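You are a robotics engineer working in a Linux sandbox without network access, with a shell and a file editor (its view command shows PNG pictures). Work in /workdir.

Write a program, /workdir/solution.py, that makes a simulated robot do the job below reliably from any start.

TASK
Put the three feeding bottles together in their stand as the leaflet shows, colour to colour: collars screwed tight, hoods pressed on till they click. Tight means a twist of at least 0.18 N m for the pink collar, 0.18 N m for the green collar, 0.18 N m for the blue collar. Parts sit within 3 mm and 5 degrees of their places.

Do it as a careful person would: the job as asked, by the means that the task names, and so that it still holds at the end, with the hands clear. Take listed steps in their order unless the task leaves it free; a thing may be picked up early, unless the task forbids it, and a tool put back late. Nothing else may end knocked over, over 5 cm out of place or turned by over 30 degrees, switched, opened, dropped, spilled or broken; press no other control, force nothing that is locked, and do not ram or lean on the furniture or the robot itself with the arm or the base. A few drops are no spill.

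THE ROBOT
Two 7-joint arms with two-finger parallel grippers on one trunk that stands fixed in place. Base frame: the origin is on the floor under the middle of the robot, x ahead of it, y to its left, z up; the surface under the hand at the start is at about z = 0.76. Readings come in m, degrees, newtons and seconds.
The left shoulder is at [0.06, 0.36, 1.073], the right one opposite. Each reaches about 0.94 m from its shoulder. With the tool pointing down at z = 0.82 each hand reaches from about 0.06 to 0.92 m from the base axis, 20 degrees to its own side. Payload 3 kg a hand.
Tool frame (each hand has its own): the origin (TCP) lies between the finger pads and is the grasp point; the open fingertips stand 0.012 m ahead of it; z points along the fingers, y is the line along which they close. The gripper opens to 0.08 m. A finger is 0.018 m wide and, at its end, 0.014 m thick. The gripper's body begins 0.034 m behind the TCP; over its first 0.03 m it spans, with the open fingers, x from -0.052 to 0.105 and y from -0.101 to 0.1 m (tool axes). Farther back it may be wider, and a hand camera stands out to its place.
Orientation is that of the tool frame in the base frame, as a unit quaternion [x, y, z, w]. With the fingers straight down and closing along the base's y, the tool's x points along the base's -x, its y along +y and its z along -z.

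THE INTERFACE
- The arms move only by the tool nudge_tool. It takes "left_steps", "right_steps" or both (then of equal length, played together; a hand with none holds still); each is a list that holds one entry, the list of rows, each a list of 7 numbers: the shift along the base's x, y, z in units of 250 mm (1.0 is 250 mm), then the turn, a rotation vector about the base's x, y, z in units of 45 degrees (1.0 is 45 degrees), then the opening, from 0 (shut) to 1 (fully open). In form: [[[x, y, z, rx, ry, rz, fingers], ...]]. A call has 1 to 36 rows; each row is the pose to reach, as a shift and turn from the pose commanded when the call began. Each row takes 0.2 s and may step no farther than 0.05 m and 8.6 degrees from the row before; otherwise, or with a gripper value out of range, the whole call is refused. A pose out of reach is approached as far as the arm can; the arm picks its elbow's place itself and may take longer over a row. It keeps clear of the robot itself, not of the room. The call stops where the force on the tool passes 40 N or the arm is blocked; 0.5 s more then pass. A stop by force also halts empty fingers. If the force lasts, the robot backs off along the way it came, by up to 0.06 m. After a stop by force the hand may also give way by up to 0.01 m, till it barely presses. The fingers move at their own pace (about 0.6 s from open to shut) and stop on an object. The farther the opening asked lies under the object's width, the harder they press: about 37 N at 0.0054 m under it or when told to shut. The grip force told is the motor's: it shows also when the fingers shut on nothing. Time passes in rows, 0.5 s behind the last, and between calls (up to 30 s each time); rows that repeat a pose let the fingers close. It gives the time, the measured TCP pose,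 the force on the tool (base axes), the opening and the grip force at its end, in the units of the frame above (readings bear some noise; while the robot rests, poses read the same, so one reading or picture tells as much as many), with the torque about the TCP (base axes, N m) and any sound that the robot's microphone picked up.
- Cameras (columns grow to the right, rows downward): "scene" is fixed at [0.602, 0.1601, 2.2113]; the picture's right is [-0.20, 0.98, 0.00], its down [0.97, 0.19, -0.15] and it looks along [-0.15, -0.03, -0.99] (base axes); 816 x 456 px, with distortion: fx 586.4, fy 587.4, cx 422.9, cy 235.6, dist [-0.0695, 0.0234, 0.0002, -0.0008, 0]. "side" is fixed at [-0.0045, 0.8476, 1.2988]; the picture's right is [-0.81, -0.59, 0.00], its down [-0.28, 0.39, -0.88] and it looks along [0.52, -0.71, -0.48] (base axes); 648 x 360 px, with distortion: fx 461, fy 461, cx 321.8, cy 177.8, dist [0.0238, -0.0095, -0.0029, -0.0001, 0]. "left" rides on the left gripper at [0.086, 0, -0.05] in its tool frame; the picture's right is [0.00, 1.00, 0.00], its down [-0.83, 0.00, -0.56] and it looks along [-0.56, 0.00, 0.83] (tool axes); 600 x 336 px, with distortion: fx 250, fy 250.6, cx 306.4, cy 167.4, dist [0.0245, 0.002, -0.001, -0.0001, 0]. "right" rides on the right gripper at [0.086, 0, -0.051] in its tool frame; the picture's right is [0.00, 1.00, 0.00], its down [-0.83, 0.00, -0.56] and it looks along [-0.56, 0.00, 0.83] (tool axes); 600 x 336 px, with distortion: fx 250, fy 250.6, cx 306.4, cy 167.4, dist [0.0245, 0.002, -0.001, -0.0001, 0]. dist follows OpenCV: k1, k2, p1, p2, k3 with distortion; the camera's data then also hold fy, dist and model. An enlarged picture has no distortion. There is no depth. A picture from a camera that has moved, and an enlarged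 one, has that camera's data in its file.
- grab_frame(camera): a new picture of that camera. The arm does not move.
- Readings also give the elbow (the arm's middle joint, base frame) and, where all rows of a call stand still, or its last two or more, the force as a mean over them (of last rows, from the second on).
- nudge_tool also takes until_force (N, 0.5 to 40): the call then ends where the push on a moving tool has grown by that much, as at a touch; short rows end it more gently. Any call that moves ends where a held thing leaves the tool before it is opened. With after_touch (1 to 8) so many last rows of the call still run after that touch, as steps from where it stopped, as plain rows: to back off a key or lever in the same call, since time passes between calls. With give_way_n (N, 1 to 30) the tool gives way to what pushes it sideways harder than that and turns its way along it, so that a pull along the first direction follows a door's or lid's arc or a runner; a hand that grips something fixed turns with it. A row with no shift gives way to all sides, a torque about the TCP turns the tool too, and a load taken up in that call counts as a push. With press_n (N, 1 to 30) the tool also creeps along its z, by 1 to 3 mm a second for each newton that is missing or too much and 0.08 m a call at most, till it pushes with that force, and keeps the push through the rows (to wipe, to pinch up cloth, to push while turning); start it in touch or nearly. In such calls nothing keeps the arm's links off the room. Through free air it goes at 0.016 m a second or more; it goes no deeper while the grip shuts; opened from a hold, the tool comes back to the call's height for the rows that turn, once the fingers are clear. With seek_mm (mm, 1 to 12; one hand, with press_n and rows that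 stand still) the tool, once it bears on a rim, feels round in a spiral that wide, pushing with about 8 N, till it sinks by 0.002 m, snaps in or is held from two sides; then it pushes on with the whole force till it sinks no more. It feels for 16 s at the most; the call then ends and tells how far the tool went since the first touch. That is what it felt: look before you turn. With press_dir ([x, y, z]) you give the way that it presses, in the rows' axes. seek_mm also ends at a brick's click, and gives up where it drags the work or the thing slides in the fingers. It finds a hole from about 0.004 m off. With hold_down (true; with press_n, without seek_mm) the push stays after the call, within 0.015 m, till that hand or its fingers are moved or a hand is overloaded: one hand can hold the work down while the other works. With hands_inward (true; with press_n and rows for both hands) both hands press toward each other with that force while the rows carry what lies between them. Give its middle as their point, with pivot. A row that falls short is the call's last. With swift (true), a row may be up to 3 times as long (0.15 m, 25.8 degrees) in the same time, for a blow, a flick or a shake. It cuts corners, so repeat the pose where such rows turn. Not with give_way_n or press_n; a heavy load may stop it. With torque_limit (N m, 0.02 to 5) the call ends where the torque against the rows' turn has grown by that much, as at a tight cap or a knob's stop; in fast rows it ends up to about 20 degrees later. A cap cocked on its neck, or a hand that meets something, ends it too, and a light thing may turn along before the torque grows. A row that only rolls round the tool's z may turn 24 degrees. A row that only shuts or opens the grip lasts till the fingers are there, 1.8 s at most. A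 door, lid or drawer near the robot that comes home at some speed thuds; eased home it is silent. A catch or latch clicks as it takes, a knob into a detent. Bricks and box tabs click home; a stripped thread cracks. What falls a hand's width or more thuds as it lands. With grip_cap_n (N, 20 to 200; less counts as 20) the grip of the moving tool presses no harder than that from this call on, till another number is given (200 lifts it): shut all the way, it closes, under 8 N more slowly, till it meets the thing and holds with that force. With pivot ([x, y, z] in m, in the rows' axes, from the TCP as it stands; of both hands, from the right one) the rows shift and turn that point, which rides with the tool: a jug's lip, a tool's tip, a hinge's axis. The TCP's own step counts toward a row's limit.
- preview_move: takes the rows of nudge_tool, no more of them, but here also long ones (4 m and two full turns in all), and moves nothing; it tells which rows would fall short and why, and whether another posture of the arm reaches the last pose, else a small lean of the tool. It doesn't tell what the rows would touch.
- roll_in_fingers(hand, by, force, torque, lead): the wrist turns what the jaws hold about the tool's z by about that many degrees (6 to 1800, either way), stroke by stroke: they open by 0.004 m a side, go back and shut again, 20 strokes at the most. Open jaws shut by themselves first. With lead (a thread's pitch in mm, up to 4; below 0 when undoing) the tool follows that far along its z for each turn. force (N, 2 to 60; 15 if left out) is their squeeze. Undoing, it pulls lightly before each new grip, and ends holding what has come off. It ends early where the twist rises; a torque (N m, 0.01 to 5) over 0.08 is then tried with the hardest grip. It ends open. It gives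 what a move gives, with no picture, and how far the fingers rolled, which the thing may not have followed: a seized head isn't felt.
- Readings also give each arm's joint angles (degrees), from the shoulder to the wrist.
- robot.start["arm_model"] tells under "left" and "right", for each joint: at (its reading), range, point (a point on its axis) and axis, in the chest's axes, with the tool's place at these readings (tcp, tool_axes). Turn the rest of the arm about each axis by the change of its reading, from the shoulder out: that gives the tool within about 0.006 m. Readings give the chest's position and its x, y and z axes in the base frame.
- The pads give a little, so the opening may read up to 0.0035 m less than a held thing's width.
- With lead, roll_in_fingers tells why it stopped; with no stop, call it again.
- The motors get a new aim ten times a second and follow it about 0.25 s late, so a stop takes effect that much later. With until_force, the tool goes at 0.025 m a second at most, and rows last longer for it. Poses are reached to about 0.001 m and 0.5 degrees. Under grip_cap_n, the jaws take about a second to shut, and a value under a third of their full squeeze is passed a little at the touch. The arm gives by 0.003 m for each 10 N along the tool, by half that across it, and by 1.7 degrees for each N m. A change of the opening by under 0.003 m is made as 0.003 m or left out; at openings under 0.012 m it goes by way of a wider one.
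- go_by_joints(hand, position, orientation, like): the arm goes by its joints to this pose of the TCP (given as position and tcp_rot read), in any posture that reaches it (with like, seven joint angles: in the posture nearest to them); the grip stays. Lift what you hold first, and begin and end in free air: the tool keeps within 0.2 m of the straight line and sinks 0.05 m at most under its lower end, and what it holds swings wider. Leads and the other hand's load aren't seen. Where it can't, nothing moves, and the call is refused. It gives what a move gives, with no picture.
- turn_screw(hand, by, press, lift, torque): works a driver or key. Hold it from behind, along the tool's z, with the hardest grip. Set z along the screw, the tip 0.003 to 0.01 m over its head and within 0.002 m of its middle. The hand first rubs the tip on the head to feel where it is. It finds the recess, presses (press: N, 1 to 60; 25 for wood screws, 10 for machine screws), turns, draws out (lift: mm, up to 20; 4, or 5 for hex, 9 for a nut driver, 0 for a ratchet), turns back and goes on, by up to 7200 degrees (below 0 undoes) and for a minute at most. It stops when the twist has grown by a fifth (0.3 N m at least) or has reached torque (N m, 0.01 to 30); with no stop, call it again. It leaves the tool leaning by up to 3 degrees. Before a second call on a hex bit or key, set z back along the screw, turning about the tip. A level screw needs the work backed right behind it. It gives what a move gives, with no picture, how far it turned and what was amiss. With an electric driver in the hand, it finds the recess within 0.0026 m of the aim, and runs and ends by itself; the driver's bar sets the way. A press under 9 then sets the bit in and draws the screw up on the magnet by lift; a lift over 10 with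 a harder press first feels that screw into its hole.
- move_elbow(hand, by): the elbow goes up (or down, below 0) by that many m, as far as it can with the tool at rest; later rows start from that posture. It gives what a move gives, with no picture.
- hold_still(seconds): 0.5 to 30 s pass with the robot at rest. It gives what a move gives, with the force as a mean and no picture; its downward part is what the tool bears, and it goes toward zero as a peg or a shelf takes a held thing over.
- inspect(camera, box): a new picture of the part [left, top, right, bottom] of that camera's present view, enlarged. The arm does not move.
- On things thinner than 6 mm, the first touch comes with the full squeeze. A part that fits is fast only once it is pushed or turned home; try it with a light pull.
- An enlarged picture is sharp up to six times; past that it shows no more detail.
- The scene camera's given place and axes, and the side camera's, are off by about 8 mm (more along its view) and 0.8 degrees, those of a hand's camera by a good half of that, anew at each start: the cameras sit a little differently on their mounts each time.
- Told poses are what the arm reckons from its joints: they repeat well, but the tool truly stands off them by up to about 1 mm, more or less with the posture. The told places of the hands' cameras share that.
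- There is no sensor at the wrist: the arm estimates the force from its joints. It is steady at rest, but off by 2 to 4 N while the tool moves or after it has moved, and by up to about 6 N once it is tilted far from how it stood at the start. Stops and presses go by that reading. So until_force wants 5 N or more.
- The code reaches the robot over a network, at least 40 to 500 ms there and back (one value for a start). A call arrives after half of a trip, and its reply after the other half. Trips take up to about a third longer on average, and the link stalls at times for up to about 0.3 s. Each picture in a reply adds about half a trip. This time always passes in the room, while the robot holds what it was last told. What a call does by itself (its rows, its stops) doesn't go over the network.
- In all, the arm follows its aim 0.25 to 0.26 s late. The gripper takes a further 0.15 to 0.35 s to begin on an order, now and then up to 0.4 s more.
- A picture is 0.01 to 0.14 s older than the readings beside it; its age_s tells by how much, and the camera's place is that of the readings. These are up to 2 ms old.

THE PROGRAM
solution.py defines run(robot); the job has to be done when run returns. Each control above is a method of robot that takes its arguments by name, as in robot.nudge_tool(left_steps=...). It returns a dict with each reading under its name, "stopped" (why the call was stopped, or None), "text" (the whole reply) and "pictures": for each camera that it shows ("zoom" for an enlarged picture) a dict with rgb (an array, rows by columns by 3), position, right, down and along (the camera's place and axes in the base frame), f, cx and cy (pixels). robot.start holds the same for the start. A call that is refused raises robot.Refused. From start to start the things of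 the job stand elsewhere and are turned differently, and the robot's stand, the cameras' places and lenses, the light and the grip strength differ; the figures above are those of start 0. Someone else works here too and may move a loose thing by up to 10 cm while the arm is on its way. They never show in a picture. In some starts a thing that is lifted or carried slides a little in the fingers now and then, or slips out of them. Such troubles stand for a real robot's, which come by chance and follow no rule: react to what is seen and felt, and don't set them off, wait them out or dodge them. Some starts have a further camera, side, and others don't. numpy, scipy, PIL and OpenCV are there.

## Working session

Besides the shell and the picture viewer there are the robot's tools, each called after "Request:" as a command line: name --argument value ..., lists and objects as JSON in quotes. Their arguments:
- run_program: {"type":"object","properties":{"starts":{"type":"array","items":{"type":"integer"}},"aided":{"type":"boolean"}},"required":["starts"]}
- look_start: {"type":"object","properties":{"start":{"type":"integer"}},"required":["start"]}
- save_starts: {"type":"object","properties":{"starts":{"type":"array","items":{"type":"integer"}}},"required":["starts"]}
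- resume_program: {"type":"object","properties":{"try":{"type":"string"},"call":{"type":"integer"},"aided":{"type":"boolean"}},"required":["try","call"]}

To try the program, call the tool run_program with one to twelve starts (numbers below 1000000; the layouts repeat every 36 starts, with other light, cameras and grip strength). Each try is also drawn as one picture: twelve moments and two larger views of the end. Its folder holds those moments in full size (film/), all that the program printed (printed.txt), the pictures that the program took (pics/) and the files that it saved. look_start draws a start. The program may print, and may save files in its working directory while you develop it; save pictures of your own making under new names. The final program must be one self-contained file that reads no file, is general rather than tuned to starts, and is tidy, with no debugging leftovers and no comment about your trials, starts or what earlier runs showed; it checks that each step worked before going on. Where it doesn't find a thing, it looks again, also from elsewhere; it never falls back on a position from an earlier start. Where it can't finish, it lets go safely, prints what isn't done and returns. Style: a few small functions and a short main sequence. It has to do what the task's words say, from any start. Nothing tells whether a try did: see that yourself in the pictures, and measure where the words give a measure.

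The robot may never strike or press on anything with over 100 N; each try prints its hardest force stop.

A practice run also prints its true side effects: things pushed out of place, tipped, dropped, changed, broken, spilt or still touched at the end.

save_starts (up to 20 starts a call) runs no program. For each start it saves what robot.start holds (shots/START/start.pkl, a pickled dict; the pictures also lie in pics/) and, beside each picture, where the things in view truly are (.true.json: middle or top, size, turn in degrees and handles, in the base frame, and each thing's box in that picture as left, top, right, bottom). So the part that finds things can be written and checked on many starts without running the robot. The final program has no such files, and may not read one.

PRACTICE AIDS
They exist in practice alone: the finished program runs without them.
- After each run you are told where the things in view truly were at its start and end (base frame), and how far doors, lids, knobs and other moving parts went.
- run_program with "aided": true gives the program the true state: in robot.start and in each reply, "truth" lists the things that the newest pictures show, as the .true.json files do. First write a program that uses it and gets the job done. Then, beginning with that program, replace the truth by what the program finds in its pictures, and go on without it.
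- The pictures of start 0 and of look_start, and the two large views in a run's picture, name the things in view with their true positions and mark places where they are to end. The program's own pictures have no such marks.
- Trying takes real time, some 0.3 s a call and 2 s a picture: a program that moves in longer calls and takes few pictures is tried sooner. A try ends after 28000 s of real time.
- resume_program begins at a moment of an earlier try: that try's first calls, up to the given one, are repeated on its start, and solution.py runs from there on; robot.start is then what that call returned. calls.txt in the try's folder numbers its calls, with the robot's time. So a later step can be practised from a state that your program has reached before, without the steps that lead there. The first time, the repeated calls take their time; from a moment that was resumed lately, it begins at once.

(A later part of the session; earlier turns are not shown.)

```bash
cd /workdir; wc -l src/*; cat src/a_head.py src/b_shapes.py src/c_view.py
```

```text
   47 src/a_head.py
   77 src/b_shapes.py
  146 src/c_view.py
   84 src/d_find.py
   57 src/e_chain.py
  128 src/f_arm.py
  156 src/g_room.py
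  225 src/h_bench.py
  199 src/i_plan.py
  220 src/j_skills.py
  114 src/k_screw.py
   53 src/m_main.py
 1506 total
"""Assemble three feeding bottles in their stand: bottles, vent tubes, teats, collars, hoods."""
import contextlib
import copy
import itertools
from collections import Counter
from dataclasses import dataclass, replace
from functools import partial

import cv2
import numpy as np
from scipy.spatial import ConvexHull, KDTree
from scipy.spatial.transform import Rotation

TABLE = 0.76
UP = np.array([0.0, 0.0, 1.0])
LEVEL = np.array([1.0, 1.0, 0.0])
COLOURS = ("pink", "green", "blue")


def unit(v):
    return v / np.linalg.norm(v, axis=-1, keepdims=True)


def turn(vector):
    """Rotation matrix of a rotation vector in radians."""
    return Rotation.from_rotvec(vector).as_matrix()


def aligning(a, b):
    """The least rotation that takes the direction a to b."""
    axis = np.cross(a, b)
    return turn(axis * np.arctan2(np.linalg.norm(axis), a @ b) / (np.linalg.norm(axis) + 1e-12))


def heading(degrees):
    return np.array([np.cos(np.radians(degrees)), np.sin(np.radians(degrees)), 0.0])


def azimuth(direction):
    return np.degrees(np.arctan2(direction[1], direction[0]))


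def pointing(yaw, tilt=0.0):
    """Tool axes with the fingers down, leant forward by tilt and then turned by yaw (degrees)."""
    return Rotation.from_euler("ZY", [yaw, -tilt], degrees=True).as_matrix() @ np.diag([-1.0, 1.0, -1.0])


def turned(*profiles):
    """Convex pieces of a solid of revolution, each given by (height, radius) pairs in mm."""
    angles = np.linspace(0, 2 * np.pi, 48, endpoint=False)
    return [np.array([[r * np.cos(a), r * np.sin(a), h] for h, r in profile for a in angles]) / 1000 for profile in profiles]


def box(xs, ys, zs):
    """Corners of a box, given by its spans in mm."""
    return np.array(list(itertools.product(xs, ys, zs))) / 1000


SHAPES = {
    "ring": turned([(10, 34.5), (32, 34.5)]),
    "bottle": turned([(0, 27.3), (85, 27.8), (98, 20.7)], [(98, 20.7), (114, 20.7)]),
    "tube": turned([(0, 4), (74, 4)], [(74, 4), (88, 16), (99, 16)], [(99, 20), (102, 20)]),
    "flange": turned([(99, 20), (102, 20)]),
    "teat": turned([(0, 11.5), (4.7, 11.5)], [(4.7, 20), (7.9, 20)], [(7.9, 14.4), (15.7, 14.4), (22, 13), (25.7, 10.8), (30.7, 5.7)],
                   [(30.7, 5.2), (37.7, 5.8), (44.2, 2.6)]),
    "nipple": turned([(11, 14.4), (15.7, 14.4), (22, 13), (25.7, 10.8), (30.7, 5.7)], [(30.7, 5.2), (37.7, 5.8), (44.2, 2.6)]),
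    "collar": turned([(0, 27), (11.3, 27)], [(11.3, 24), (19.3, 24)]),
    "hood": turned([(0, 27), (4, 27), (20, 26.2), (32, 25), (42, 21), (48, 16.5), (49.5, 12)]),
    "stand": [box((-130, 130), (-44, 44), (0, 10))],
    "rack": [box((-110, 110), (-35, 35), (0, 10))] + [turned([(10, 11), (42, 11)])[0] + [x, 0, 0] for x in (-0.075, 0, 0.075)],
    "leaflet": [np.array([[x, y, z] for y in (-0.215, 0.215) for x, z in ((-0.09, 0), (0.064, 0.266), (0.09, 0))])],
}
SHAPES["squeezed teat"] = [piece * [1, 0.73, 1] for piece in SHAPES["teat"]]


def hand_shape(opening):
    """Convex pieces of the gripper in its tool frame; the two fingers come first."""
    gap = 500 * opening
    finger = np.vstack([box((-9, 9), (gap, gap + 14), (-8, 12)), box((-11, 11), (gap + 6, gap + 26), (-34,))])
    return [finger, finger * [1, -1, 1], np.vstack([box((-19, 19), (-101, 101), (-34,)), box((-31, 31), (-103, 103), (-70, -100))]),
            box((-52, -28), (-25, 25), (-45, -85)), box((68, 105), (-16, 16), (-34, -70)), box((28, 80), (-12, 12), (-55, -100)),
            turned([(-100, 46), (-150, 46)])[0]]


@dataclass(eq=False)
class Thing:
    """A rigid thing: the middle of its foot, and its axes with z from foot to top.

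    match is the share of its outline that was seen; worked counts the steps done on it since it was put in place.
    """
    kind: str
    colour: str
    place: np.ndarray
    frame: np.ndarray
    match: float = 0.0
    worked: int = 0

    def __str__(self):
        return f"{self.colour} {self.kind}" if self.colour in COLOURS else self.kind

    def pieces(self):
        return [piece @ self.frame.T + self.place for piece in SHAPES[self.kind]]

    def at(self, height):
        return self.place + height * self.frame[:, 2]

    def middle(self):
        heights = np.vstack(SHAPES[self.kind])[:, 2]
        return self.at((heights.min() + heights.max()) / 2)

    def lean(self):
        """Degrees between its axis and the vertical."""
        return np.degrees(np.arccos(np.clip(self.frame[2, 2], -1, 1)))

    def placed(self, place, frame):
        """The thing, known in a frame at this pose, in the outer frame."""
        return self.moved(place, frame, np.zeros(3))

    def within(self, place, frame):
        """The thing in a frame at this pose."""
        return self.moved(-place, frame.T, place)

    def moved(self, shift, spin, pivot):
        return replace(self, place=spin @ (self.place - pivot) + pivot + shift, frame=spin @ self.frame)
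TABLE_MIDDLE = np.dstack([*np.mgrid[0.36:0.6:0.004, -0.35:0.6:0.004], np.full((60, 238), TABLE)])


def chroma(rgb):
    logs = np.log(cv2.GaussianBlur(rgb.astype(np.float32), (0, 0), 0.9) + 6)
    return logs[..., [0, 2]] - logs[..., 1:2]


def wood_chroma(rgb, pixels):
    """Colour of the table top, the commonest among the pixels that are not overexposed; all other colours are judged against it."""
    values = sample(np.dstack([chroma(rgb), np.float32(rgb.max(2))]), pixels, (np.nan,) * 3).reshape(-1, 3)
    values = values[values[:, 2] <= max(246, np.nanpercentile(values[:, 2], 20)), :2]
    wood = values[KDTree(values).query_ball_point(values[::20], 0.04, return_length=True).argmax() * 20]
    for _ in range(3):
        wood = values[np.linalg.norm(values - wood, axis=1) < 0.04].mean(0)
    return wood


def tints(rgb, wood):
    """For each colour a picture that is about 1 or more where it shows and 0 elsewhere."""
    red, blue = np.moveaxis(chroma(rgb) - wood, -1, 0)
    warm, pale = 0.86 * red + 0.5 * blue, 0.86 * blue - 0.5 * red
    wedges = {"pink": (warm - 0.04, 1.5 * (0.48 - pale), 3 * pale + 0.1),
              "green": (-warm - 0.05, 1.5 * (0.5 - pale), 3 * pale + 0.15),
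              "blue": (pale - 0.29, 2.5 * (0.17 - warm), 2 * warm + 1.1),
              "purple": (warm - 0.08, 1.5 * (pale - 0.33)),
              "amber": (-1.4 * pale - 0.04, warm + 0.45),
              "white": (1.1 * pale - 0.04, 2 * (0.5 - pale), 0.4 - 2 * np.abs(warm)),
              "wood": (0.4 - 2.5 * np.hypot(warm, pale),)}
    return {name: np.maximum(0, np.minimum.reduce(wedge)) / np.float32(0.2) for name, wedge in wedges.items()}


def sample(image, pixels, outside=0.0):
    return cv2.remap(image, np.float32(pixels), None, cv2.INTER_LINEAR, borderMode=cv2.BORDER_CONSTANT, borderValue=outside)


def paint(image, corners, value):
    cv2.fillConvexPoly(image, cv2.convexHull(np.int32(np.clip(corners, -8000, 8000) * 8)), value, shift=3)


class View:
    """A picture of a hand's camera; mount is that camera's error (shift and turn along its own axes)."""

    def __init__(self, picture, wood, mount):
        self.told = np.array(picture["position"]), np.array([picture[k] for k in ("right", "down", "along")]).T
        self.f, self.centre = picture["f"], np.array([picture["cx"], picture["cy"]])
        self.remount(mount)
        self.wood = wood_chroma(picture["rgb"], self.project(TABLE_MIDDLE)) if wood is None else wood
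        self.hues = np.float32(picture["rgb"] - 0.75 * picture["rgb"].mean(2, keepdims=True))
        self.tints = tints(picture["rgb"], self.wood)
        self.clear = np.ones(picture["rgb"].shape[:2], np.float32)

    def remount(self, mount):
        eye, axes = self.told
        self.eye, self.axes = eye + axes @ mount[:3], axes @ turn(mount[3:])

    def project(self, points):
        local = (points - self.eye) @ self.axes
        return self.centre + self.f * local[..., :2] / np.maximum(local[..., 2:], 0.01)

    def hiding(self, pieces):
        """The view with all that these pieces cover marked as unseen."""
        view, clear = copy.copy(self), np.ones_like(self.clear)
        for piece in pieces:
            paint(clear, self.project(piece), 0)
        view.clear = self.clear * cv2.erode(clear, np.ones((9, 9)))
        return view

    def within(self, place, frame):
        """The whole view, in a frame at this pose."""
        view = copy.copy(self)
        view.eye, view.axes, view.clear = (self.eye - place) @ frame, frame.T @ self.axes, np.ones_like(self.clear)
        return view

    def outline(self, thing):
        """Points on the thing's outline (base frame) and the outward normals there (in the picture)."""
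        points, normals, hulls = [], [], []
        for piece in thing.pieces():
            hull = cv2.convexHull(np.float32(self.project(piece)), returnPoints=False).ravel()
            corners = piece[np.append(hull, hull[0])]
            sides = np.diff(self.project(corners), axis=0)
            lengths = np.linalg.norm(sides, axis=1) + 1e-9
            outward = sides[:, ::-1] * [1, -1] / lengths[:, None]
            stops = np.arange(0, lengths.sum(), max(2.0, lengths.sum() / 150))
            side, part = np.divmod(np.interp(stops, np.append(0, lengths.cumsum()), np.arange(len(corners))) * 0.999999, 1)
            side = side.astype(int)
            points.append(corners[side] + part[:, None] * (corners[side + 1] - corners[side]))
            normals.append(outward[side])
            hulls.append((outward, (outward * self.project(corners[1:])).sum(1)))
        points, normals = np.vstack(points), np.vstack(normals)
        beside = self.project(points) + 0.2 * normals
        free = np.all([(beside @ outward.T > bounds).any(1) for outward, bounds in hulls], 0)
        return points[free], normals[free]

    def edges(self, thing, reach):
        """For the outline's points in view: the pixels to the edge that shows (nan if none), and how a shift changes that."""
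        points, normals = self.outline(thing)
        pixels, normals = self.project(points)[:, None], normals[:, None]
        steps = np.arange(-reach - 3, reach + 2.1, 0.5)[:, None]
        tint = sample(self.tints[thing.colour], pixels + steps * normals, np.nan)
        drop = np.nan_to_num(tint[:, :-6] - tint[:, 6:])
        best = np.nan_to_num(np.minimum(drop, 1.5) - tint[:, 6:] - 0.4 * (steps[3:-3, 0] / reach) ** 2, nan=-9).argmax(1)
        across = steps[3 + best, None] + np.arange(-2.5, 4.1, 0.5)[:, None]
        colours = sample(self.hues, pixels + across * normals)
        colours = colours - colours[:, -2:].mean(1, keepdims=True)
        inner = colours[:, :2].mean(1, keepdims=True)
        cover = np.clip((colours * inner).sum(2) / ((inner ** 2).sum(2) + 1), 0, 1)
        gaps = np.where(drop[np.arange(len(best)), best] > 0.25, across[:, 0, 0] - 0.25 + 0.5 * cover.sum(1), np.nan)
        local = (points - self.eye) @ self.axes
        pulls = np.c_[normals[:, 0], -(normals[:, 0] * local[:, :2]).sum(1) / local[:, 2]] * self.f / local[:, 2:] @ self.axes.T
        seen = sample(self.clear, pixels + [[-3], [3]] * normals).min(1) > 0.99
        return points[seen], gaps[seen], pulls[seen]


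SLIDES = (0.01, 0.01, 0, 0, 0, 0.1)
FLOATS = (0.01, 0.01, 0.005, 0.1, 0.1, 0.1)
SWINGS = (0.005, 0.001, 0.005, 0, 0.1, 0)
SHIFTS = (0.005, 0.001, 0.005, 0, 0, 0)
SINKS = (0, 0.001, 0.005, 0, 0, 0)
MOUNT = (0.004, 0.004, 0.008, 0.008, 0.008, 0.008)


def fit(things, views, freedom=SLIDES, reach=0.008, mount=None):
    """Moves things as one body till their outlines lie on the edges seen; given a camera's mount, refines that as well."""
    spread = np.append(freedom, np.zeros(6) if mount is None else MOUNT)
    for span in np.geomspace(reach, 0.0015, 5):
        pivot, rows, misses, scales = things[0].middle(), [], [], []
        for view, thing in itertools.product(views, things):
            detail = view.f / np.linalg.norm(thing.middle() - view.eye)
            points, gaps, pulls = view.edges(thing, max(2, round(span * detail)))
            rows.append(np.c_[pulls, np.cross(points - pivot, pulls), -pulls @ view.axes, -np.cross(points - view.eye, pulls) @ view.axes])
            misses.append(gaps)
            scales.append(np.full(len(gaps), max(0.7, span * detail / 4)))
        rows, misses, scales = np.vstack(rows) * spread, np.nan_to_num(np.concatenate(misses), nan=1e3), np.concatenate(scales)
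        step, known = np.zeros(12), np.append(np.zeros(6), np.zeros(6) if mount is None else mount / MOUNT)
        for width in (8, 6, 4, 3, 3):
            weights = np.maximum(0, 1 - ((misses - rows @ step) / (width * scales)) ** 2) ** 2 / (3 * scales) ** 2
            step = np.linalg.solve(rows.T * weights @ rows + np.eye(12), rows.T @ (weights * misses) - known)
        left, step = misses - rows @ step, step * spread
        things = [thing.moved(step[:3], turn(step[3:6]), pivot) for thing in things]
        if mount is not None:
            mount += step[6:]
            for view in views:
                view.remount(mount)
    match = (np.abs(left) < 2 * scales).sum() / max(len(left), 30)
    return [replace(thing, match=match) for thing in things]
```

```bash
cd /workdir; cat src/d_find.py src/e_chain.py src/f_arm.py
```

```text
CELL = 0.004
CORNER = np.array([0.05, -0.7])
GRID = CORNER + CELL * np.moveaxis(np.mgrid[:270, :390], 0, -1)


def overhead(views, colour, z):
    """Map of how surely the views show a colour at height z."""
    total, count = 0, 0.3
    for view in views:
        pixels = view.project(np.dstack([GRID, np.full(GRID.shape[:2], z)]))
        total = total + sample(np.minimum(view.tints[colour], 1) * view.clear, pixels)
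        count = count + sample(view.clear, pixels)
    return total / count


def footprint(thing, shape, corner):
    mask = np.zeros(shape, np.float32)
    for piece in thing.pieces():
        paint(mask, (piece[:, 1::-1] - corner[::-1]) / CELL, 1)
    return mask


def likeness(seen, thing):
    """Map of how well the thing's footprint, shifted there from the origin, fits a colour map."""
    half = int(np.abs(np.vstack(thing.pieces())[:, :2]).max() / CELL) + 6
    inside = footprint(thing, (2 * half + 1,) * 2, np.full(2, -half * CELL))
    around = cv2.dilate(inside, np.ones((9, 9))) - cv2.dilate(inside, np.ones((3, 3)))
    return cv2.filter2D(seen, -1, inside / inside.sum() - 0.6 * around / around.sum(), borderType=cv2.BORDER_CONSTANT)


def find_stand(views):
    """The three rings, in a row on their white plate."""
    maps = {colour: likeness(overhead(views, colour, TABLE + 0.025), Thing("ring", colour, np.zeros(3), np.eye(3))) for colour in COLOURS}
    white, guesses = overhead(views, "white", TABLE + 0.01), []
    for yaw in range(0, 180, 4):
        frame, offsets = turn(np.radians(yaw) * UP), np.outer((-1, 0, 1), 0.086 * heading(yaw))
        plate = likeness(white, Thing("stand", "white", np.zeros(3), frame))
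        for order in itertools.permutations(COLOURS):
            score = plate + 2 * np.minimum.reduce([np.roll(maps[c], -np.int32(np.round(o[:2] / CELL)), (0, 1)) for c, o in zip(order, offsets)])
            middle = np.append(GRID.reshape(-1, 2)[score.argmax()], TABLE)
            guesses.append((score.max(), [Thing("ring", c, middle + o, frame) for c, o in zip(order, offsets)]))
    guesses.sort(key=lambda guess: -guess[0])
    found = []
    while guesses and len(found) < 3:
        found.append(fit(guesses[0][1], views, reach=0.015))
        guesses = [guess for guess in guesses if np.linalg.norm(guess[1][1].place - guesses[0][1][1].place) > 0.03]
    return max(found, key=lambda rings: rings[0].match)


def find_table(views):
    """Lowest and highest corner of the table top, which stands in a corner of the room."""
    wood = overhead(views, "wood", TABLE) > 0.4
    back = np.flatnonzero(wood.sum(1) * CELL > 0.25).max()
    right = np.flatnonzero(wood[back - 80:back].mean(0) > 0.4).min()
    x, y = GRID[back, right]
    return np.array([x - 0.55, y]), np.array([x, y + 1.1])


def resting(kind, colour, leans, yaws, floor=TABLE):
    """The thing with its middle over the origin and lying on a floor, in each of these attitudes (degrees)."""
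    things = [Thing(kind, colour, np.zeros(3), Rotation.from_euler("ZY", angles, degrees=True).as_matrix())
              for angles in itertools.product(yaws, leans)]
    return [replace(t, place=np.append(-t.middle()[:2], floor - np.vstack(t.pieces())[:, 2].min())) for t in things]


def find(views, attitudes, allowed, freedom=SLIDES, tries=6, height=None):
    """Fits of a thing at the likeliest allowed places, either way round; the best first."""
    seen = overhead(views, attitudes[0].colour, height or attitudes[0].middle()[2])
    scores = np.array([likeness(seen, attitude) for attitude in attitudes])
    peaks, found = scores.max(0) * allowed, []
    for _ in range(tries):
        if peaks.max() > 0.12:
            row, column = np.unravel_index(peaks.argmax(), peaks.shape)
            best = scores[:, row, column].argmax()
            for k in {best, (best + len(attitudes) // 2) % len(attitudes)} if attitudes[0].colour in COLOURS else {best}:
                found += fit([replace(attitudes[k], place=attitudes[k].place + np.append(GRID[row, column], 0))], views, freedom, 0.014)
            cv2.circle(peaks, (int(column), int(row)), 8, 0, -1)
    return sorted(found, key=lambda thing: -thing.match)


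def overlap(one, other):
    """The share of the smaller of two things' footprints that lies in the larger."""
    masks = [footprint(thing, GRID.shape[:2], CORNER) for thing in (one, other)]
    return (masks[0] * masks[1]).sum() / max(1, min(mask.sum() for mask in masks))
class Chain:
    """Kinematics of one arm, for many postures at once (joint angles in radians)."""

    def __init__(self, model, chest):
        self.at, (self.low, self.high) = np.radians(model["at"]), np.radians(model["range"]).T
        self.points, self.axes = np.array(model["point"]) + chest, unit(np.array(model["axis"]))
        self.tcp, self.tool = np.array(model["tcp"]) + chest, np.array(model["tool_axes"]).T
        self.cross = [np.cross(np.eye(3), axis) for axis in self.axes]

    def forward(self, q):
        """Points and axes of the joints, and place and axes of the tool."""
        R, t = np.tile(np.eye(3), (len(q), 1, 1)), np.zeros((len(q), 3))
        points, axes = [], []
        for angle, point, axis, K in zip((q - self.at).T[:, :, None, None], self.points, self.axes, self.cross):
            points.append(R @ point + t)
            axes.append(R @ axis)
            R = R @ (np.eye(3) + np.sin(angle) * K + (1 - np.cos(angle)) * (K @ K))
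            t = points[-1] - R @ point
        return np.stack(points, 1), np.stack(axes, 1), R @ self.tcp + t, R @ self.tool

    def refine(self, q, places, frames, steps=30):
        """Postures near q, with the elbow swung about as far aside, that reach the poses; and which of them do reach."""
        low, high, swivel = self.low + 0.12, self.high - 0.12, q[:, 2]
        low[3] = 0.68
        for step in range(steps + 1):
            points, axes, tcp, R = self.forward(q)
            spin = Rotation.from_matrix(frames @ R.transpose(0, 2, 1)).as_rotvec()
            miss = np.concatenate([places - tcp, 0.3 * spin], 1)
            if step == steps:
                return q, np.linalg.norm(miss, axis=1) < 0.001
            J = np.concatenate([np.cross(axes, tcp[:, None] - points), 0.3 * axes], 2)
            stiff = np.full(q.shape, 0.004 if step < steps - 8 else 0.0002) + 5.0 * ((q <= low) | (q >= high)) * (step % 3 > 0)
            pull = np.zeros(q.shape)
            if step < steps - 8:
                stiff[:, 2] += 0.02
                pull[:, 2] = 0.02 * (swivel - q[:, 2])
            change = np.linalg.solve(J @ J.transpose(0, 2, 1) + stiff[:, :, None] * np.eye(7),
                                     J @ miss[:, :, None] + pull[:, :, None])[:, :, 0]
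            q = np.clip(q + change / np.maximum(1, np.abs(change).max(1, keepdims=True) / 0.5), low, high)

    def strain(self, q):
        """How awkward postures are: elbow swung aside, wrist twisted, joints near their ends."""
        near_end = np.maximum(0, 0.45 - np.minimum(q - self.low, self.high - q))
        return q[..., 2] ** 2 + 0.1 * q[..., 4] ** 2 + 12 * (near_end ** 2).sum(-1) + 0.3 * np.maximum(0, 1.1 - q[..., 3])

    def inverse(self, places, frames, swivel=0.0):
        """The easiest posture for each pose with the elbow about so far aside, and its strain (infinite if out of reach)."""
        middle = (self.low[6] + self.high[6]) / 2
        seeds = np.array([[0, 0.2 + 0.8 * abs(swivel), swivel, 1.9, twist, 1.0, middle + roll] for twist in (-1.2, 1.2) for roll in (-1.9, 0, 1.9)])
        reach = places - 0.2 * frames[:, :, 2] - self.points[0]
        q = np.tile(seeds, (len(places), 1, 1))
        q[:, :, 0] = (self.axes[0, 2] * np.arctan2(reach[:, 1], reach[:, 0]))[:, None] - swivel
        q, reached = self.refine(q.reshape(-1, 7), places.repeat(len(seeds), 0), frames.repeat(len(seeds), 0))
        strain = np.where(reached, self.strain(q), np.inf).reshape(len(places), -1)
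        return q.reshape(len(places), -1, 7)[np.arange(len(places)), strain.argmin(1)], strain.min(1)


class Trouble(Exception):
    """A step did not go as it should."""


class Arm:
    """One arm with its gripper and camera.

    load is the part that it holds, in the tool frame, and swings tells that it was taken lying, so that it may pivot in the jaws;
    home is the pose in which it waits, and keep_off the space that the other arm fills in its own;
    strain is how far the tool has been pushed off its commanded place;
    whim is how much chance may sway the choice of its poses, so that a step that keeps failing is tried in other ways.
    """

    def __init__(self, robot, side, readings):
        self.robot, self.side, self.readings = robot, side, readings
        self.chain = Chain(robot.start["arm_model"][side], np.array(robot.start["chest position"]))
        self.inward = 1 if side == "right" else -1
        self.opening, self.mount, self.strain = 0.08, np.zeros(6), np.zeros(3)
        self.load = self.wood = self.home = self.keep_off = None
        self.whim, self.clicked, self.swings = 0.0, False, False
        self.lens = View(robot.start["pictures"][side], np.zeros(2), self.mount).within(*self.pose())

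    def read(self, name):
        return np.array(self.readings[f"{self.side}_{name}"], float)

    def pose(self):
        return self.read("position"), Rotation.from_quat(self.read("tcp_rot")).as_matrix()

    def width(self):
        return float(self.read("gripper_width"))

    def posture(self):
        return np.radians(self.read("joint angles"))

    def held(self):
        """The load in the base frame."""
        return self.load.placed(*self.pose())

    def hold(self, part):
        """Takes note of a part as the load, which the jaws have centred between them."""
        load, flat = part.within(*self.pose()), np.array([1, 0, 1])
        along, axis = -load.place @ load.frame[:, 2], unit(load.frame[:, 2] * flat)
        axes = np.array([np.cross([0, 1, 0], axis), [0, 1, 0], axis]).T
        self.load, self.swings = replace(load, place=load.at(along) * flat - along * axis, frame=axes), 30 < part.lean() < 150

    def check_load(self, view):
        """Takes note if the load has sunk or swung in the jaws, and tells whether it is known how it sits there."""
        load, view = self.load, view.within(*self.pose())
        model = replace(load, kind="squeezed teat") if load.kind == "teat" else load
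        if not self.swings:
            seen, = fit([replace(model, place=np.zeros(3), frame=np.eye(3))], [view.within(load.place, load.frame)], SINKS, 0.012)
            if seen.match > 0.4 and seen.place[2] * self.held().frame[2, 2] < -0.0015:
                self.load = replace(load, place=load.at(seen.place[2] - 0.001))
            return True
        best, = fit([model], [view], SHIFTS, 0.012)
        down, needed = -self.pose()[1][2] * [1, 0, 1], best.match + 0.12
        for drop, angle in itertools.product((0, 0.007), np.radians(range(-60, 61, 15))) if best.match < 0.8 else ():
            seen, = fit([model.moved(drop * down, turn([0, angle, 0]), np.zeros(3))], [view], SWINGS, 0.012)
            best = seen if seen.match > max(needed, best.match) else best
        if best.match > 0.5 and np.linalg.norm(best.place - load.place) > 0.003:
            self.load = replace(best, kind=load.kind, place=best.place * [1, 0, 1])
        return best.match > 0.65

    def order(self, control, **arguments):
        reply = getattr(self.robot, control)(**arguments)
        self.readings.update(reply)
        self.strain, self.clicked = np.zeros(3), bool(self.load) and (self.clicked or "heard: snap" in reply["text"])
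        if "left the tool" in (reply["stopped"] or "") or self.load and self.width() < 0.004:
            lost, self.load = self.load, None
            raise Trouble(f"the {lost or 'part'} slipped out of the fingers")
        if reply["stopped"] and not {"until_force", "torque_limit", "seek_mm"} & set(arguments):
            raise Trouble(reply["stopped"])
        return reply

    def nudge(self, shift=(0, 0, 0), spin=(0, 0, 0), rows=1, **options):
        """Shifts (m) and turns (degrees) the tool in even rows, and lets it come to rest."""
        whole, ease = np.append(np.divide(shift, 0.25), np.divide(spin, 45)), np.append(self.strain / 0.25, np.zeros(3))
        steps = [[*(ease + whole * min(1, k / rows)).tolist(), self.opening / 0.08] for k in range(1, rows + 2)]
        return self.order("nudge_tool", **{f"{self.side}_steps": [steps]}, **options)

    def glide(self, place, frame=None, pace=0.02, **options):
        """Goes straight to a pose; pace is the length of a row."""
        now, axes = self.pose()
        spin = Rotation.from_matrix((axes if frame is None else frame) @ axes.T).as_rotvec(degrees=True)
        rows = max(np.linalg.norm(place - now) / pace, np.linalg.norm(spin) / 7, 1)
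        reply = self.nudge(place - now, spin, min(35, int(np.ceil(rows))), **options)
        if not reply["stopped"] and np.linalg.norm(self.pose()[0] - place) > 0.007:
            raise Trouble("the arm fell short of its aim")
        return reply

    def touch(self, place):
        """Goes gently toward a place; tells whether something was met on the way."""
        return bool(self.glide(place, pace=0.005, until_force=7)["stopped"])

    def press(self, force, turn_by=0, rows=6, shift=(0, 0, 0), **options):
        """Pushes straight down with a force, turning about the vertical meanwhile; the next other move takes the push off."""
        self.strain = np.zeros(3)
        reply = self.nudge(shift, turn_by * UP, rows, press_n=force, press_dir=[0, 0, -1], **options)
        if not reply["stopped"]:
            self.strain = 0.00065 * max(0, self.read("contact_force")[2]) * UP
        return reply

    def jaws(self, opening, **options):
        if self.strain.any():
            self.nudge()
        self.opening, before = float(np.clip(opening, 0, 0.08)), self.pose()[0]
        self.nudge(**options)
        if np.linalg.norm(self.pose()[0] - before) > 0.002 and opening == 0:
            self.strain = self.pose()[0] - before

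    def swing(self, pose):
        """Goes to a pose by the joints; tells whether the robot knew a way."""
        with contextlib.suppress(self.robot.Refused):
            return bool(self.order("go_by_joints", hand=self.side, position=pose.place.tolist(), like=np.degrees(pose.posture).tolist(),
                                   orientation=Rotation.from_matrix(pose.frame).as_quat().tolist()))
        return False

    def look(self, *things):
        """A picture from the hand's camera, enlarged on the given things."""
        place, frame = self.pose()
        low, high = np.zeros(2), np.array(self.lens.clear.shape[::-1])
        if things:
            pixels = self.lens.project((np.vstack([p for thing in things for p in thing.pieces()]) - place) @ frame)
            low, high = np.clip(pixels.min(0) - 24, 0, high - 48), np.clip(pixels.max(0) + 24, 48, high)
        picture = self.robot.inspect(camera=self.side, box=np.int32([*low, *high]).tolist())["pictures"]["zoom"]
        view, own = View(picture, self.wood, self.mount), hand_shape(self.width())[:2] + (self.load.pieces() if self.load else [])
        self.wood = view.wood
        return view.hiding([piece @ frame.T + place for piece in own])
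```

```bash
cd /workdir; cat src/g_room.py src/h_bench.py
```

```text
BALL = 0.06
POST = np.array([-0.18, 0.0])


def skin(pieces):
    """Points about 7 mm apart on the surfaces of convex pieces."""
    points = []
    for piece in pieces:
        count = int(np.ptp(piece, axis=0).max() / 0.006) + 2
        mix = np.array([(i, j, count - i - j) for i in range(count + 1) for j in range(count + 1 - i)]) / count
        points.append((mix @ piece[ConvexHull(piece).simplices]).reshape(-1, 3))
    points = np.vstack(points)
    return np.vstack([points[np.unique(np.round(points / 0.007) @ [1, 1e3, 1e6], return_index=True)[1]], *pieces[:2]])


def balls(arm, postures):
    """Middles of the balls that fill the arm: six from elbow to wrist, two behind the gripper, three in it, four at the shoulder."""
    joints, axes, places, frames = arm.chain.forward(postures)
    shoulder, elbow, wrist, across = joints[:, 1], joints[:, 3], joints[:, 5], 0.065 * arm.inward * axes[:, 5]
    links = [elbow + 0.07 * axes[:, 3], elbow - 0.07 * axes[:, 3], (elbow + wrist) / 2, (elbow + 2 * wrist) / 3 + across, wrist + across, wrist]
    hand = [(0, 0, -0.25), (0, 0, -0.19), (0.04, 0, -0.05), (0, 0.05, -0.05), (0, -0.05, -0.05)]
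    base = [shoulder + 0.07 * axes[:, 1], shoulder - 0.07 * axes[:, 1], (shoulder + elbow) / 2, shoulder - 0.12 * UP]
    return np.stack(links + [places + frames @ point for point in hand] + base, 1)


def apart(some, others):
    """The least gap between two arms' balls, for each posture of the first."""
    return np.linalg.norm(some[:, :, None] - others, axis=3).min((1, 2)) - 2 * BALL


class Room:
    """How much free space there is round the things and the walls; all that lies under a thing counts as filled."""

    def __init__(self, things, table):
        tops = np.zeros(GRID.shape[:2])
        for piece in (piece for thing in things for piece in thing.pieces()):
            mask = np.zeros(tops.shape, np.uint8)
            paint(mask, (piece[:, 1::-1] - CORNER[::-1]) / CELL, 1)
            roofs = ConvexHull(piece).equations
            roofs = roofs[roofs[:, 2] > 0.2]
            heights = (-(GRID[mask > 0] @ roofs[:, :2].T + roofs[:, 3]) / roofs[:, 2]).min(1)
            tops[mask > 0] = np.maximum(tops[mask > 0], heights)
        if table:
            tops[(GRID[..., 0] > table[1][0]) | (GRID[..., 1] < table[0][1] - 0.145)] = 3
        self.free = np.array([cv2.distanceTransform(np.uint8(tops < TABLE + CELL * (layer + 0.5)), cv2.DIST_L2, 5) for layer in range(75)]) * CELL

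    def gap(self, points, limit):
        """Distance from the points to the nearest obstacle, as far as limit."""
        cells = np.int32(np.round((points - np.append(CORNER, TABLE)) / CELL))
        rows, columns = np.moveaxis(np.clip(cells[..., :2], 0, np.array(GRID.shape[:2]) - 1), -1, 0)
        gaps = np.minimum(limit, 3 * (points[..., 2] - TABLE - 0.002))
        for down in range(int(limit / CELL)):
            layers = np.clip(cells[..., 2] - down, 0, len(self.free) - 1)
            gaps = np.minimum(gaps, np.hypot(self.free[layers, rows, columns], down * CELL))
        return gaps

    def link_gap(self, arm, postures):
        links = balls(arm, postures)[:, :8]
        return np.min([self.gap(links, 0.1), links[..., 2] - TABLE, np.linalg.norm(links[..., :2] - POST, axis=2) - 0.03], (0, 2)) - BALL

    def margin(self, arm, postures, opening, load=None):
        """For each posture the least gap that the hand, its load and the links leave."""
        places, frames = arm.chain.forward(postures)[2:]
        hand = skin(hand_shape(opening) + (load.pieces() if load else []))
        return np.minimum(self.gap(hand @ frames.transpose(0, 2, 1) + places[:, None], 0.04).min(1), self.link_gap(arm, postures))


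@dataclass
class Pose:
    """A pose of the tool with the posture that reaches it and what it costs in awkwardness and lack of room."""
    place: np.ndarray
    frame: np.ndarray
    posture: np.ndarray
    opening: float = 0.08
    cost: float = 0.0
    number: int = 0


def ranked(arm, room, places, frames, opening, costs=0.0, rise=0.0, swivel=0.0):
    """Those of the poses that the arm reaches, and can rise from, without touching anything; the best first."""
    def arm_gap(postures):
        return 0.55 * np.minimum(room.link_gap(arm, postures), apart(balls(arm, postures), arm.keep_off))

    places, frames = np.array(places), np.array(frames)
    postures, strains = arm.chain.inverse(places, frames, swivel)
    usable = np.flatnonzero(strains < np.inf)
    if not len(usable):
        return []
    raised, reached = arm.chain.refine(postures[usable], places[usable] + rise * UP, frames[usable])
    reached &= np.abs(raised - postures[usable]).max(1) < 0.3 + 5 * rise
    margins = np.zeros(len(places))
    margins[usable] = reached * np.minimum.reduce([room.margin(arm, postures[usable], opening), arm_gap(postures[usable]), arm_gap(raised)])
    across = np.maximum(0, arm.inward * (places[:, 1] - 0.14) - 0.14)
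    costs = costs + strains + 5 * np.maximum(0, 1 - margins / 0.022) ** 3 + 20 * across + 0.02 * np.abs(postures - arm.posture()).sum(1)
    costs += arm.whim * np.random.random(len(costs))
    return [Pose(places[k], frames[k], postures[k], opening, costs[k], k) for k in np.argsort(costs) if margins[k] > 0.003]


def shifted(arm, pose, shift):
    """The pose shifted as far along as the arm reaches without a jump and without coming near the other one."""
    places = pose.place + np.linspace(np.zeros(3), shift, 12)
    postures, reached = arm.chain.refine(np.tile(pose.posture, (12, 1)), places, np.tile(pose.frame, (12, 1, 1)))
    jumps = np.abs(np.diff(postures, axis=0, prepend=pose.posture[None])).max(1) > 0.4
    good = np.flatnonzero(reached & (jumps.cumsum() == 0) & (apart(balls(arm, postures), arm.keep_off) > 0.01))
    return replace(pose, place=places[good[-1]], posture=postures[good[-1]]) if len(good) else pose


def drawn_back(arm, pose):
    """The pose from which a hand comes to a grip on a stack, and to which it withdraws."""
    return shifted(arm, pose, 0.1 * UP - 0.03 * pose.frame[:, 2])


def rise(arm, by):
    """Lifts the tool straight up, as far as the arm reaches."""
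    arm.nudge(shifted(arm, Pose(*arm.pose(), arm.posture()), by * UP).place - arm.pose()[0], rows=1 + int(by / 0.025))


def detours(arm, start, goal):
    """Lists of poses that lead from a start to a goal: straight, over the top or round the arm's own side."""
    yield [goal]
    halfway = (start.posture + goal.posture) / 2
    poses = start, Pose(*(value[0] for value in arm.chain.forward(halfway[None])[2:]), halfway), goal
    for aside, height in ((0, 1.2), (0.15, 1.0), (0.15, 1.2)):
        first, between, last = (shifted(arm, pose, [min(0, 0.48 - pose.place[0]), -arm.inward * aside, max(0, height - pose.place[2])])
                                for pose in poses)
        yield from ([between, goal], [first, goal], [last, goal], [first, last, goal])


def strays(arm, postures):
    """Whether the tool leaves the straight line by more than the robot allows in a move by the joints."""
    places = arm.chain.forward(postures)[2]
    line = np.linspace(places[0], places[-1], 24)
    return np.linalg.norm(places[:, None] - line, axis=2).min(1).max() > 0.18 or places[:, 2].min() < line[:, 2].min() - 0.04


def route(arm, room, others, start, goal, skip=0):
    """The poses by which an arm best gets to a goal past the things and the other arm's balls, and by how much they lack room."""
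    ways = []
    for way in itertools.islice(detours(arm, start, goal), skip, None):
        legs = [np.linspace(a.posture, b.posture, 24) for a, b in zip([start, *way], way)]
        gaps = np.minimum(room.margin(arm, np.vstack(legs), arm.width(), arm.load), apart(balls(arm, np.vstack(legs)), others))
        wanted = np.minimum(0.025, np.minimum(gaps[0] + 0.004 * np.arange(len(gaps)), gaps[-1] + 0.004 * np.arange(len(gaps))[::-1]))
        cost = (wanted - gaps).max() + sum(0.002 + 0.015 * strays(arm, leg) for leg in legs)
        ways.append((cost, way, min(0, gaps[0], gaps[-1]) - gaps.min()))
        if cost < 0.007:
            break
    return min(ways, key=lambda option: option[0])[1:]


def travel(arm, other, room, goal):
    """Goes to a pose in free air, by another way if the robot refuses one."""
    for skip in (0, 1, 5):
        way, lack = route(arm, room, balls(other, other.posture()[None]), Pose(*arm.pose(), arm.posture()), goal, skip)
        if lack <= 0.004 and all(arm.swing(pose) for pose in way):
            return
    raise Trouble("there is no free way for the arm")
KINDS = ("bottle", "tube", "teat", "collar", "hood")
TINTS = {"tube": "purple", "teat": "amber"}
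RESTS = {"bottle": (0, 90), "tube": (81,), "teat": (0, 114), "collar": (0, 180), "hood": (0, 93, 180)}
LOOKOUTS = {"left": [(0.37, 0.5), (0.52, 0.2)], "right": [(0.38, -0.31), (0.36, -0.02), (0.52, -0.2)]}
FURTHER_LOOKOUTS = {"left": [(0.6, 0.45), (0.33, 0.25)], "right": [(0.6, 0.0), (0.62, -0.22)]}


def suits(part, kind, colour):
    return part.kind == kind and (part.colour == colour or part.colour not in COLOURS)


def landmark_of(stack):
    """What shows best where the top of a stack is."""
    top = stack[-1]
    if top.kind == "collar":
        return Thing("nipple", "amber", np.append(top.place[:2], TABLE + HANDLING["teat"].seat), np.eye(3))
    return replace(top, kind="flange") if top.kind == "tube" else top


def seated(kind, stack):
    """The part of a kind that belongs on a stack, in its place over the ring."""
    ring = stack[0]
    return Thing(kind, TINTS.get(kind, ring.colour), np.append(ring.place[:2], TABLE + HANDLING[kind].seat), np.eye(3))


def seen_top(stack, views):
    """The landmark of a stack, upright or leaning in its ring, whichever fits best."""
    landmark, pivot = landmark_of(stack), stack[0].at(0.021)
    landmark, views = replace(landmark, place=np.append(pivot[:2], landmark.place[2])), [view.hiding(stack[0].pieces()) for view in views]
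    best, = fit([landmark], views)
    for lean in (7, 14, 21) if best.match < 0.55 else ():
        for yaw in np.linspace(0, 360, lean, endpoint=False):
            seen, = fit([landmark.moved(0, turn(np.radians(lean) * heading(yaw)), pivot)], views)
            best = seen if seen.match > max(0.5, best.match + 0.1 * (best.lean() < 1)) else best
    return best


class Bench:
    """The arms and all that is known of the table.

    stacks holds, for each colour, the ring and the parts put on it, and leaning the bottle if it leans in its ring;
    busy is the job in hand, troubles counts the failures of each, and doubted maps the spots where something unknown was seen.
    """

    def __init__(self, robot):
        readings = dict(robot.start)
        self.arms = [Arm(robot, side, readings) for side in LOOKOUTS]
        for arm in self.arms:
            arm.home = self.lookout(arm, LOOKOUTS[arm.side][0])
            self.other(arm).keep_off = balls(arm, arm.home.posture[None])
        self.table, self.fixtures, self.loose, self.stacks, self.leaning = None, [], [], {}, {}
        self.doubted, self.busy, self.troubles = np.zeros(GRID.shape[:2], bool), None, Counter()

    def turn_to(self, job):
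        """Takes up a job, with the more freedom in the choice of poses the more often it has failed."""
        self.busy = job
        for arm in self.arms:
            arm.whim = 0.5 * max(0, self.troubles[job] - 1)

    def stage(self, colour):
        """How many steps are done for a bottle."""
        return sum(1 + part.worked for part in self.stacks.get(colour, [])[1:])

    def rings(self):
        return [stack[0] for stack in self.stacks.values()]

    def things(self):
        plate = [replace(ring, kind="stand", colour="white") for ring in self.rings()[1:2]]
        return self.fixtures + self.loose + plate + [thing for stack in self.stacks.values() for thing in stack]

    def stacked(self):
        return [piece for stack in self.stacks.values() for part in stack[1:] for piece in part.pieces()]

    def room(self, *without):
        return Room([thing for thing in self.things() if thing not in without], self.table)

    def park(self, arm):
        if np.linalg.norm(arm.pose()[0] - arm.home.place) > 0.01:
            travel(arm, self.other(arm), self.room(), arm.home)

    def other(self, arm):
        return self.arms[arm is self.arms[0]]

    def go(self, arm, goal):
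        """Takes an arm to a pose in free air, once the other arm is out of the way."""
        self.park(self.other(arm))
        travel(arm, self.other(arm), self.room(), goal)

    def lookout(self, arm, spot):
        place, frame = np.append(spot, 1.17), pointing(0, -10)
        return Pose(place, frame, arm.chain.inverse(place[None], frame[None])[0][0])

    def overview(self, spots):
        """Pictures of the whole table, by arm."""
        views = {}
        for arm in self.arms:
            for spot in spots[arm.side][::-1]:
                self.go(arm, self.lookout(arm, spot))
                views.setdefault(arm, []).append(arm.look())
        return views

    def note_stand(self, rings):
        """Takes note of where the rings are; what stands in them has moved with them."""
        moved = {ring.colour: [ring] for ring in rings}
        for colour, (ring, *parts) in self.stacks.items():
            moved[colour] += [replace(part, place=part.place + moved[colour][0].place - ring.place) for part in parts]
        self.stacks = moved

    def note_furniture(self, views):
        self.note_stand(find_stand(views))
        self.table, self.fixtures = find_table(views), []
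        for kind, yaws in (("leaflet", range(-30, 31, 3)), ("rack", range(0, 180, 6))):
            allowed = self.open_table() & (GRID[..., 0] < self.table[1][0] - 0.06)
            self.fixtures += find(views, resting(kind, "white", [0], yaws), allowed, height=TABLE + 0.01)[:1]

    def open_table(self):
        """Map of the table top where neither the stand nor the leaflet is."""
        taken = sum(footprint(thing, GRID.shape[:2], CORNER) for thing in self.things() if thing.kind in ("stand", "leaflet"))
        return ((GRID > self.table[0]) & (GRID < self.table[1])).all(2) & (taken == 0)

    def calibrate(self, arm, views):
        """Finds how the arm's camera sits on its mount, from looks at the rings from several sides."""
        middle, close = self.rings()[1].place, []
        facing = azimuth(middle - arm.chain.points[0])
        for side, height in ((-1, 0.22), (0, 0.1), (1, 0.22)):
            aims = np.array(list(itertools.product((75, 60, 45, 30), (0.02, 0.06, 0.1), (0, 0.03, 0.06))))
            places = [middle - back * heading(facing + side * yaw) + (height + rise) * UP for yaw, back, rise in aims]
            frames = [pointing(facing + side * yaw, -8) for yaw in aims[:, 0]]
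            for pose in ranked(arm, self.room(), places, frames, 0.08, aims @ [-0.03, 10, 15], 0.05)[:1]:
                self.go(arm, pose)
                close.append(arm.look(*self.rings()))
        rings = fit(self.rings(), views + close, reach=0.016, mount=arm.mount)
        rings = fit(rings, views + close, reach=0.004, mount=arm.mount)
        if rings[0].match < 0.85 - 0.2 * arm.whim:
            arm.mount[:] = 0
            raise Trouble("the looks at the stand do not agree")
        self.note_stand(rings)

    def missing(self):
        """How many parts of each kind and colour are not accounted for."""
        whole = Counter((kind, TINTS.get(kind, colour)) for kind in KINDS for colour in COLOURS)
        return whole - Counter((part.kind, part.colour) for part in self.things() + [arm.load for arm in self.arms if arm.load])

    def search(self, views, allowed, floor=TABLE, least=0.4):
        """Finds missing parts that rest on a floor, however they lie."""
        found = []
        for (kind, colour), count in self.missing().items():
            known = [piece for thing in self.things() if thing.colour == colour for piece in thing.pieces()]
            fits, rest = [], [view.hiding(known) for view in views]
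            for lean in RESTS[kind]:
                if sum(part.match > 0.85 for part in fits) < count:
                    attitudes = resting(kind, colour, [lean], range(0, 360, 10) if lean % 180 else [0], floor)
                    fits += find(rest, attitudes, allowed, FLOATS if lean % 180 or floor > TABLE else SLIDES)
            found += fits
        for part in sorted(found, key=lambda part: -part.match):
            if (part.kind, part.colour) in self.missing() and part.match > least:
                if all(overlap(part, other) < 0.3 for other in self.loose if other.colour == part.colour):
                    self.loose.append(part)

    def note_parts(self, views):
        self.loose = []
        self.search([view.hiding(self.stacked()) for view in views], self.open_table())

    def note_stacks(self, views):
        """Forgets the parts that are no longer seen on their stacks, and notes the bottles that lean."""
        self.leaning = {}
        for colour, stack in self.stacks.items():
            while stack[1:] and (top := seen_top(stack, views)).match < 0.3:
                stack.pop()
            pivot = stack[0].at(0.021)
            if stack[1:] and np.linalg.norm((top.middle() - pivot) * LEVEL) > 0.007:
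                self.leaning[colour] = seated("bottle", stack).moved(0, aligning(UP, unit(top.middle() - pivot)), pivot)

    def note_perched(self, views):
        """Finds parts that have fallen on the stand or a stack; one that has fallen right into its place counts as put on."""
        for stack in self.stacks.values():
            home = seated(KINDS[min(4, len(stack) - 1)], stack)
            if (home.kind, home.colour) not in self.missing() or len(stack) > 5:
                continue
            if home.kind == "bottle":
                stack.append(home)
                continue
            model = replace(home, kind="flange") if home.kind == "tube" else home
            part, = fit([replace(model, place=home.place + 0.005 * UP)], views, FLOATS, 0.015)
            off = np.abs(part.middle() - model.middle())
            sits = (off < (0.007, 0.007, 0.02)).all() and part.lean() < 20 if home.kind == "collar" else (off < 0.003).all() and part.lean() < 8
            if part.match > 0.65 and sits and home.kind != "hood":
                stack.append(replace(home, place=home.place + off[2] * (home.kind == "collar") * UP))
            elif part.match > 0.5:
                self.loose.append(replace(part, kind=home.kind))
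        self.note_stacks(views)
        near = np.linalg.norm(GRID - self.rings()[1].place[:2], axis=2) < 0.16
        for floor, allowed in ((0.012, near | self.open_table()), (0.032, near), (0.127, near)):
            self.search(views, allowed, TABLE + floor, 0.5)

    def survey(self):
        """Finds all things anew; where some are missing, it looks from more places."""
        views = self.overview(LOOKOUTS)
        self.note_furniture(sum(views.values(), []))
        for arm in self.arms[::-1]:
            if not arm.mount.any():
                self.calibrate(arm, views[arm])
        views = sum(views.values(), [])
        self.note_furniture(views)
        self.note_stacks(views)
        self.note_parts(views)
        if self.missing() or self.arms[0].whim:
            views += sum(self.overview(FURTHER_LOOKOUTS).values(), [])
            self.note_parts(views)
        if self.missing():
            self.note_perched(views)

    def confirm(self, arm):
        """A wide look from where the arm is, to see that no part lies near it where none is known; a spot is doubted only once."""
        view = arm.look()
        rest = view.hiding([piece for thing in self.things() for piece in thing.pieces()])
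        near = cv2.erode(np.uint8(self.open_table()), np.ones((11, 11))) * (np.linalg.norm(GRID - arm.pose()[0][:2], axis=2) < 0.22)
        maps = [overhead([rest], colour, TABLE) for colour in (*COLOURS, "purple", "amber")]
        visible = sample(rest.clear, rest.project(np.dstack([GRID, np.full(GRID.shape[:2], TABLE)])))
        maps[-1] -= 1.3 * cv2.blur(maps[-1], (25, 25)) / (cv2.blur(visible, (25, 25)) + 0.05)
        strange = np.any([cv2.blur(np.float32(near * seen), (5, 5)) > 0.3 for seen in maps], 0) & ~self.doubted
        if strange.any():
            self.doubted |= cv2.dilate(np.uint8(strange), np.ones((9, 9))) > 0
            raise Trouble("something on the table has moved")
        return view
```

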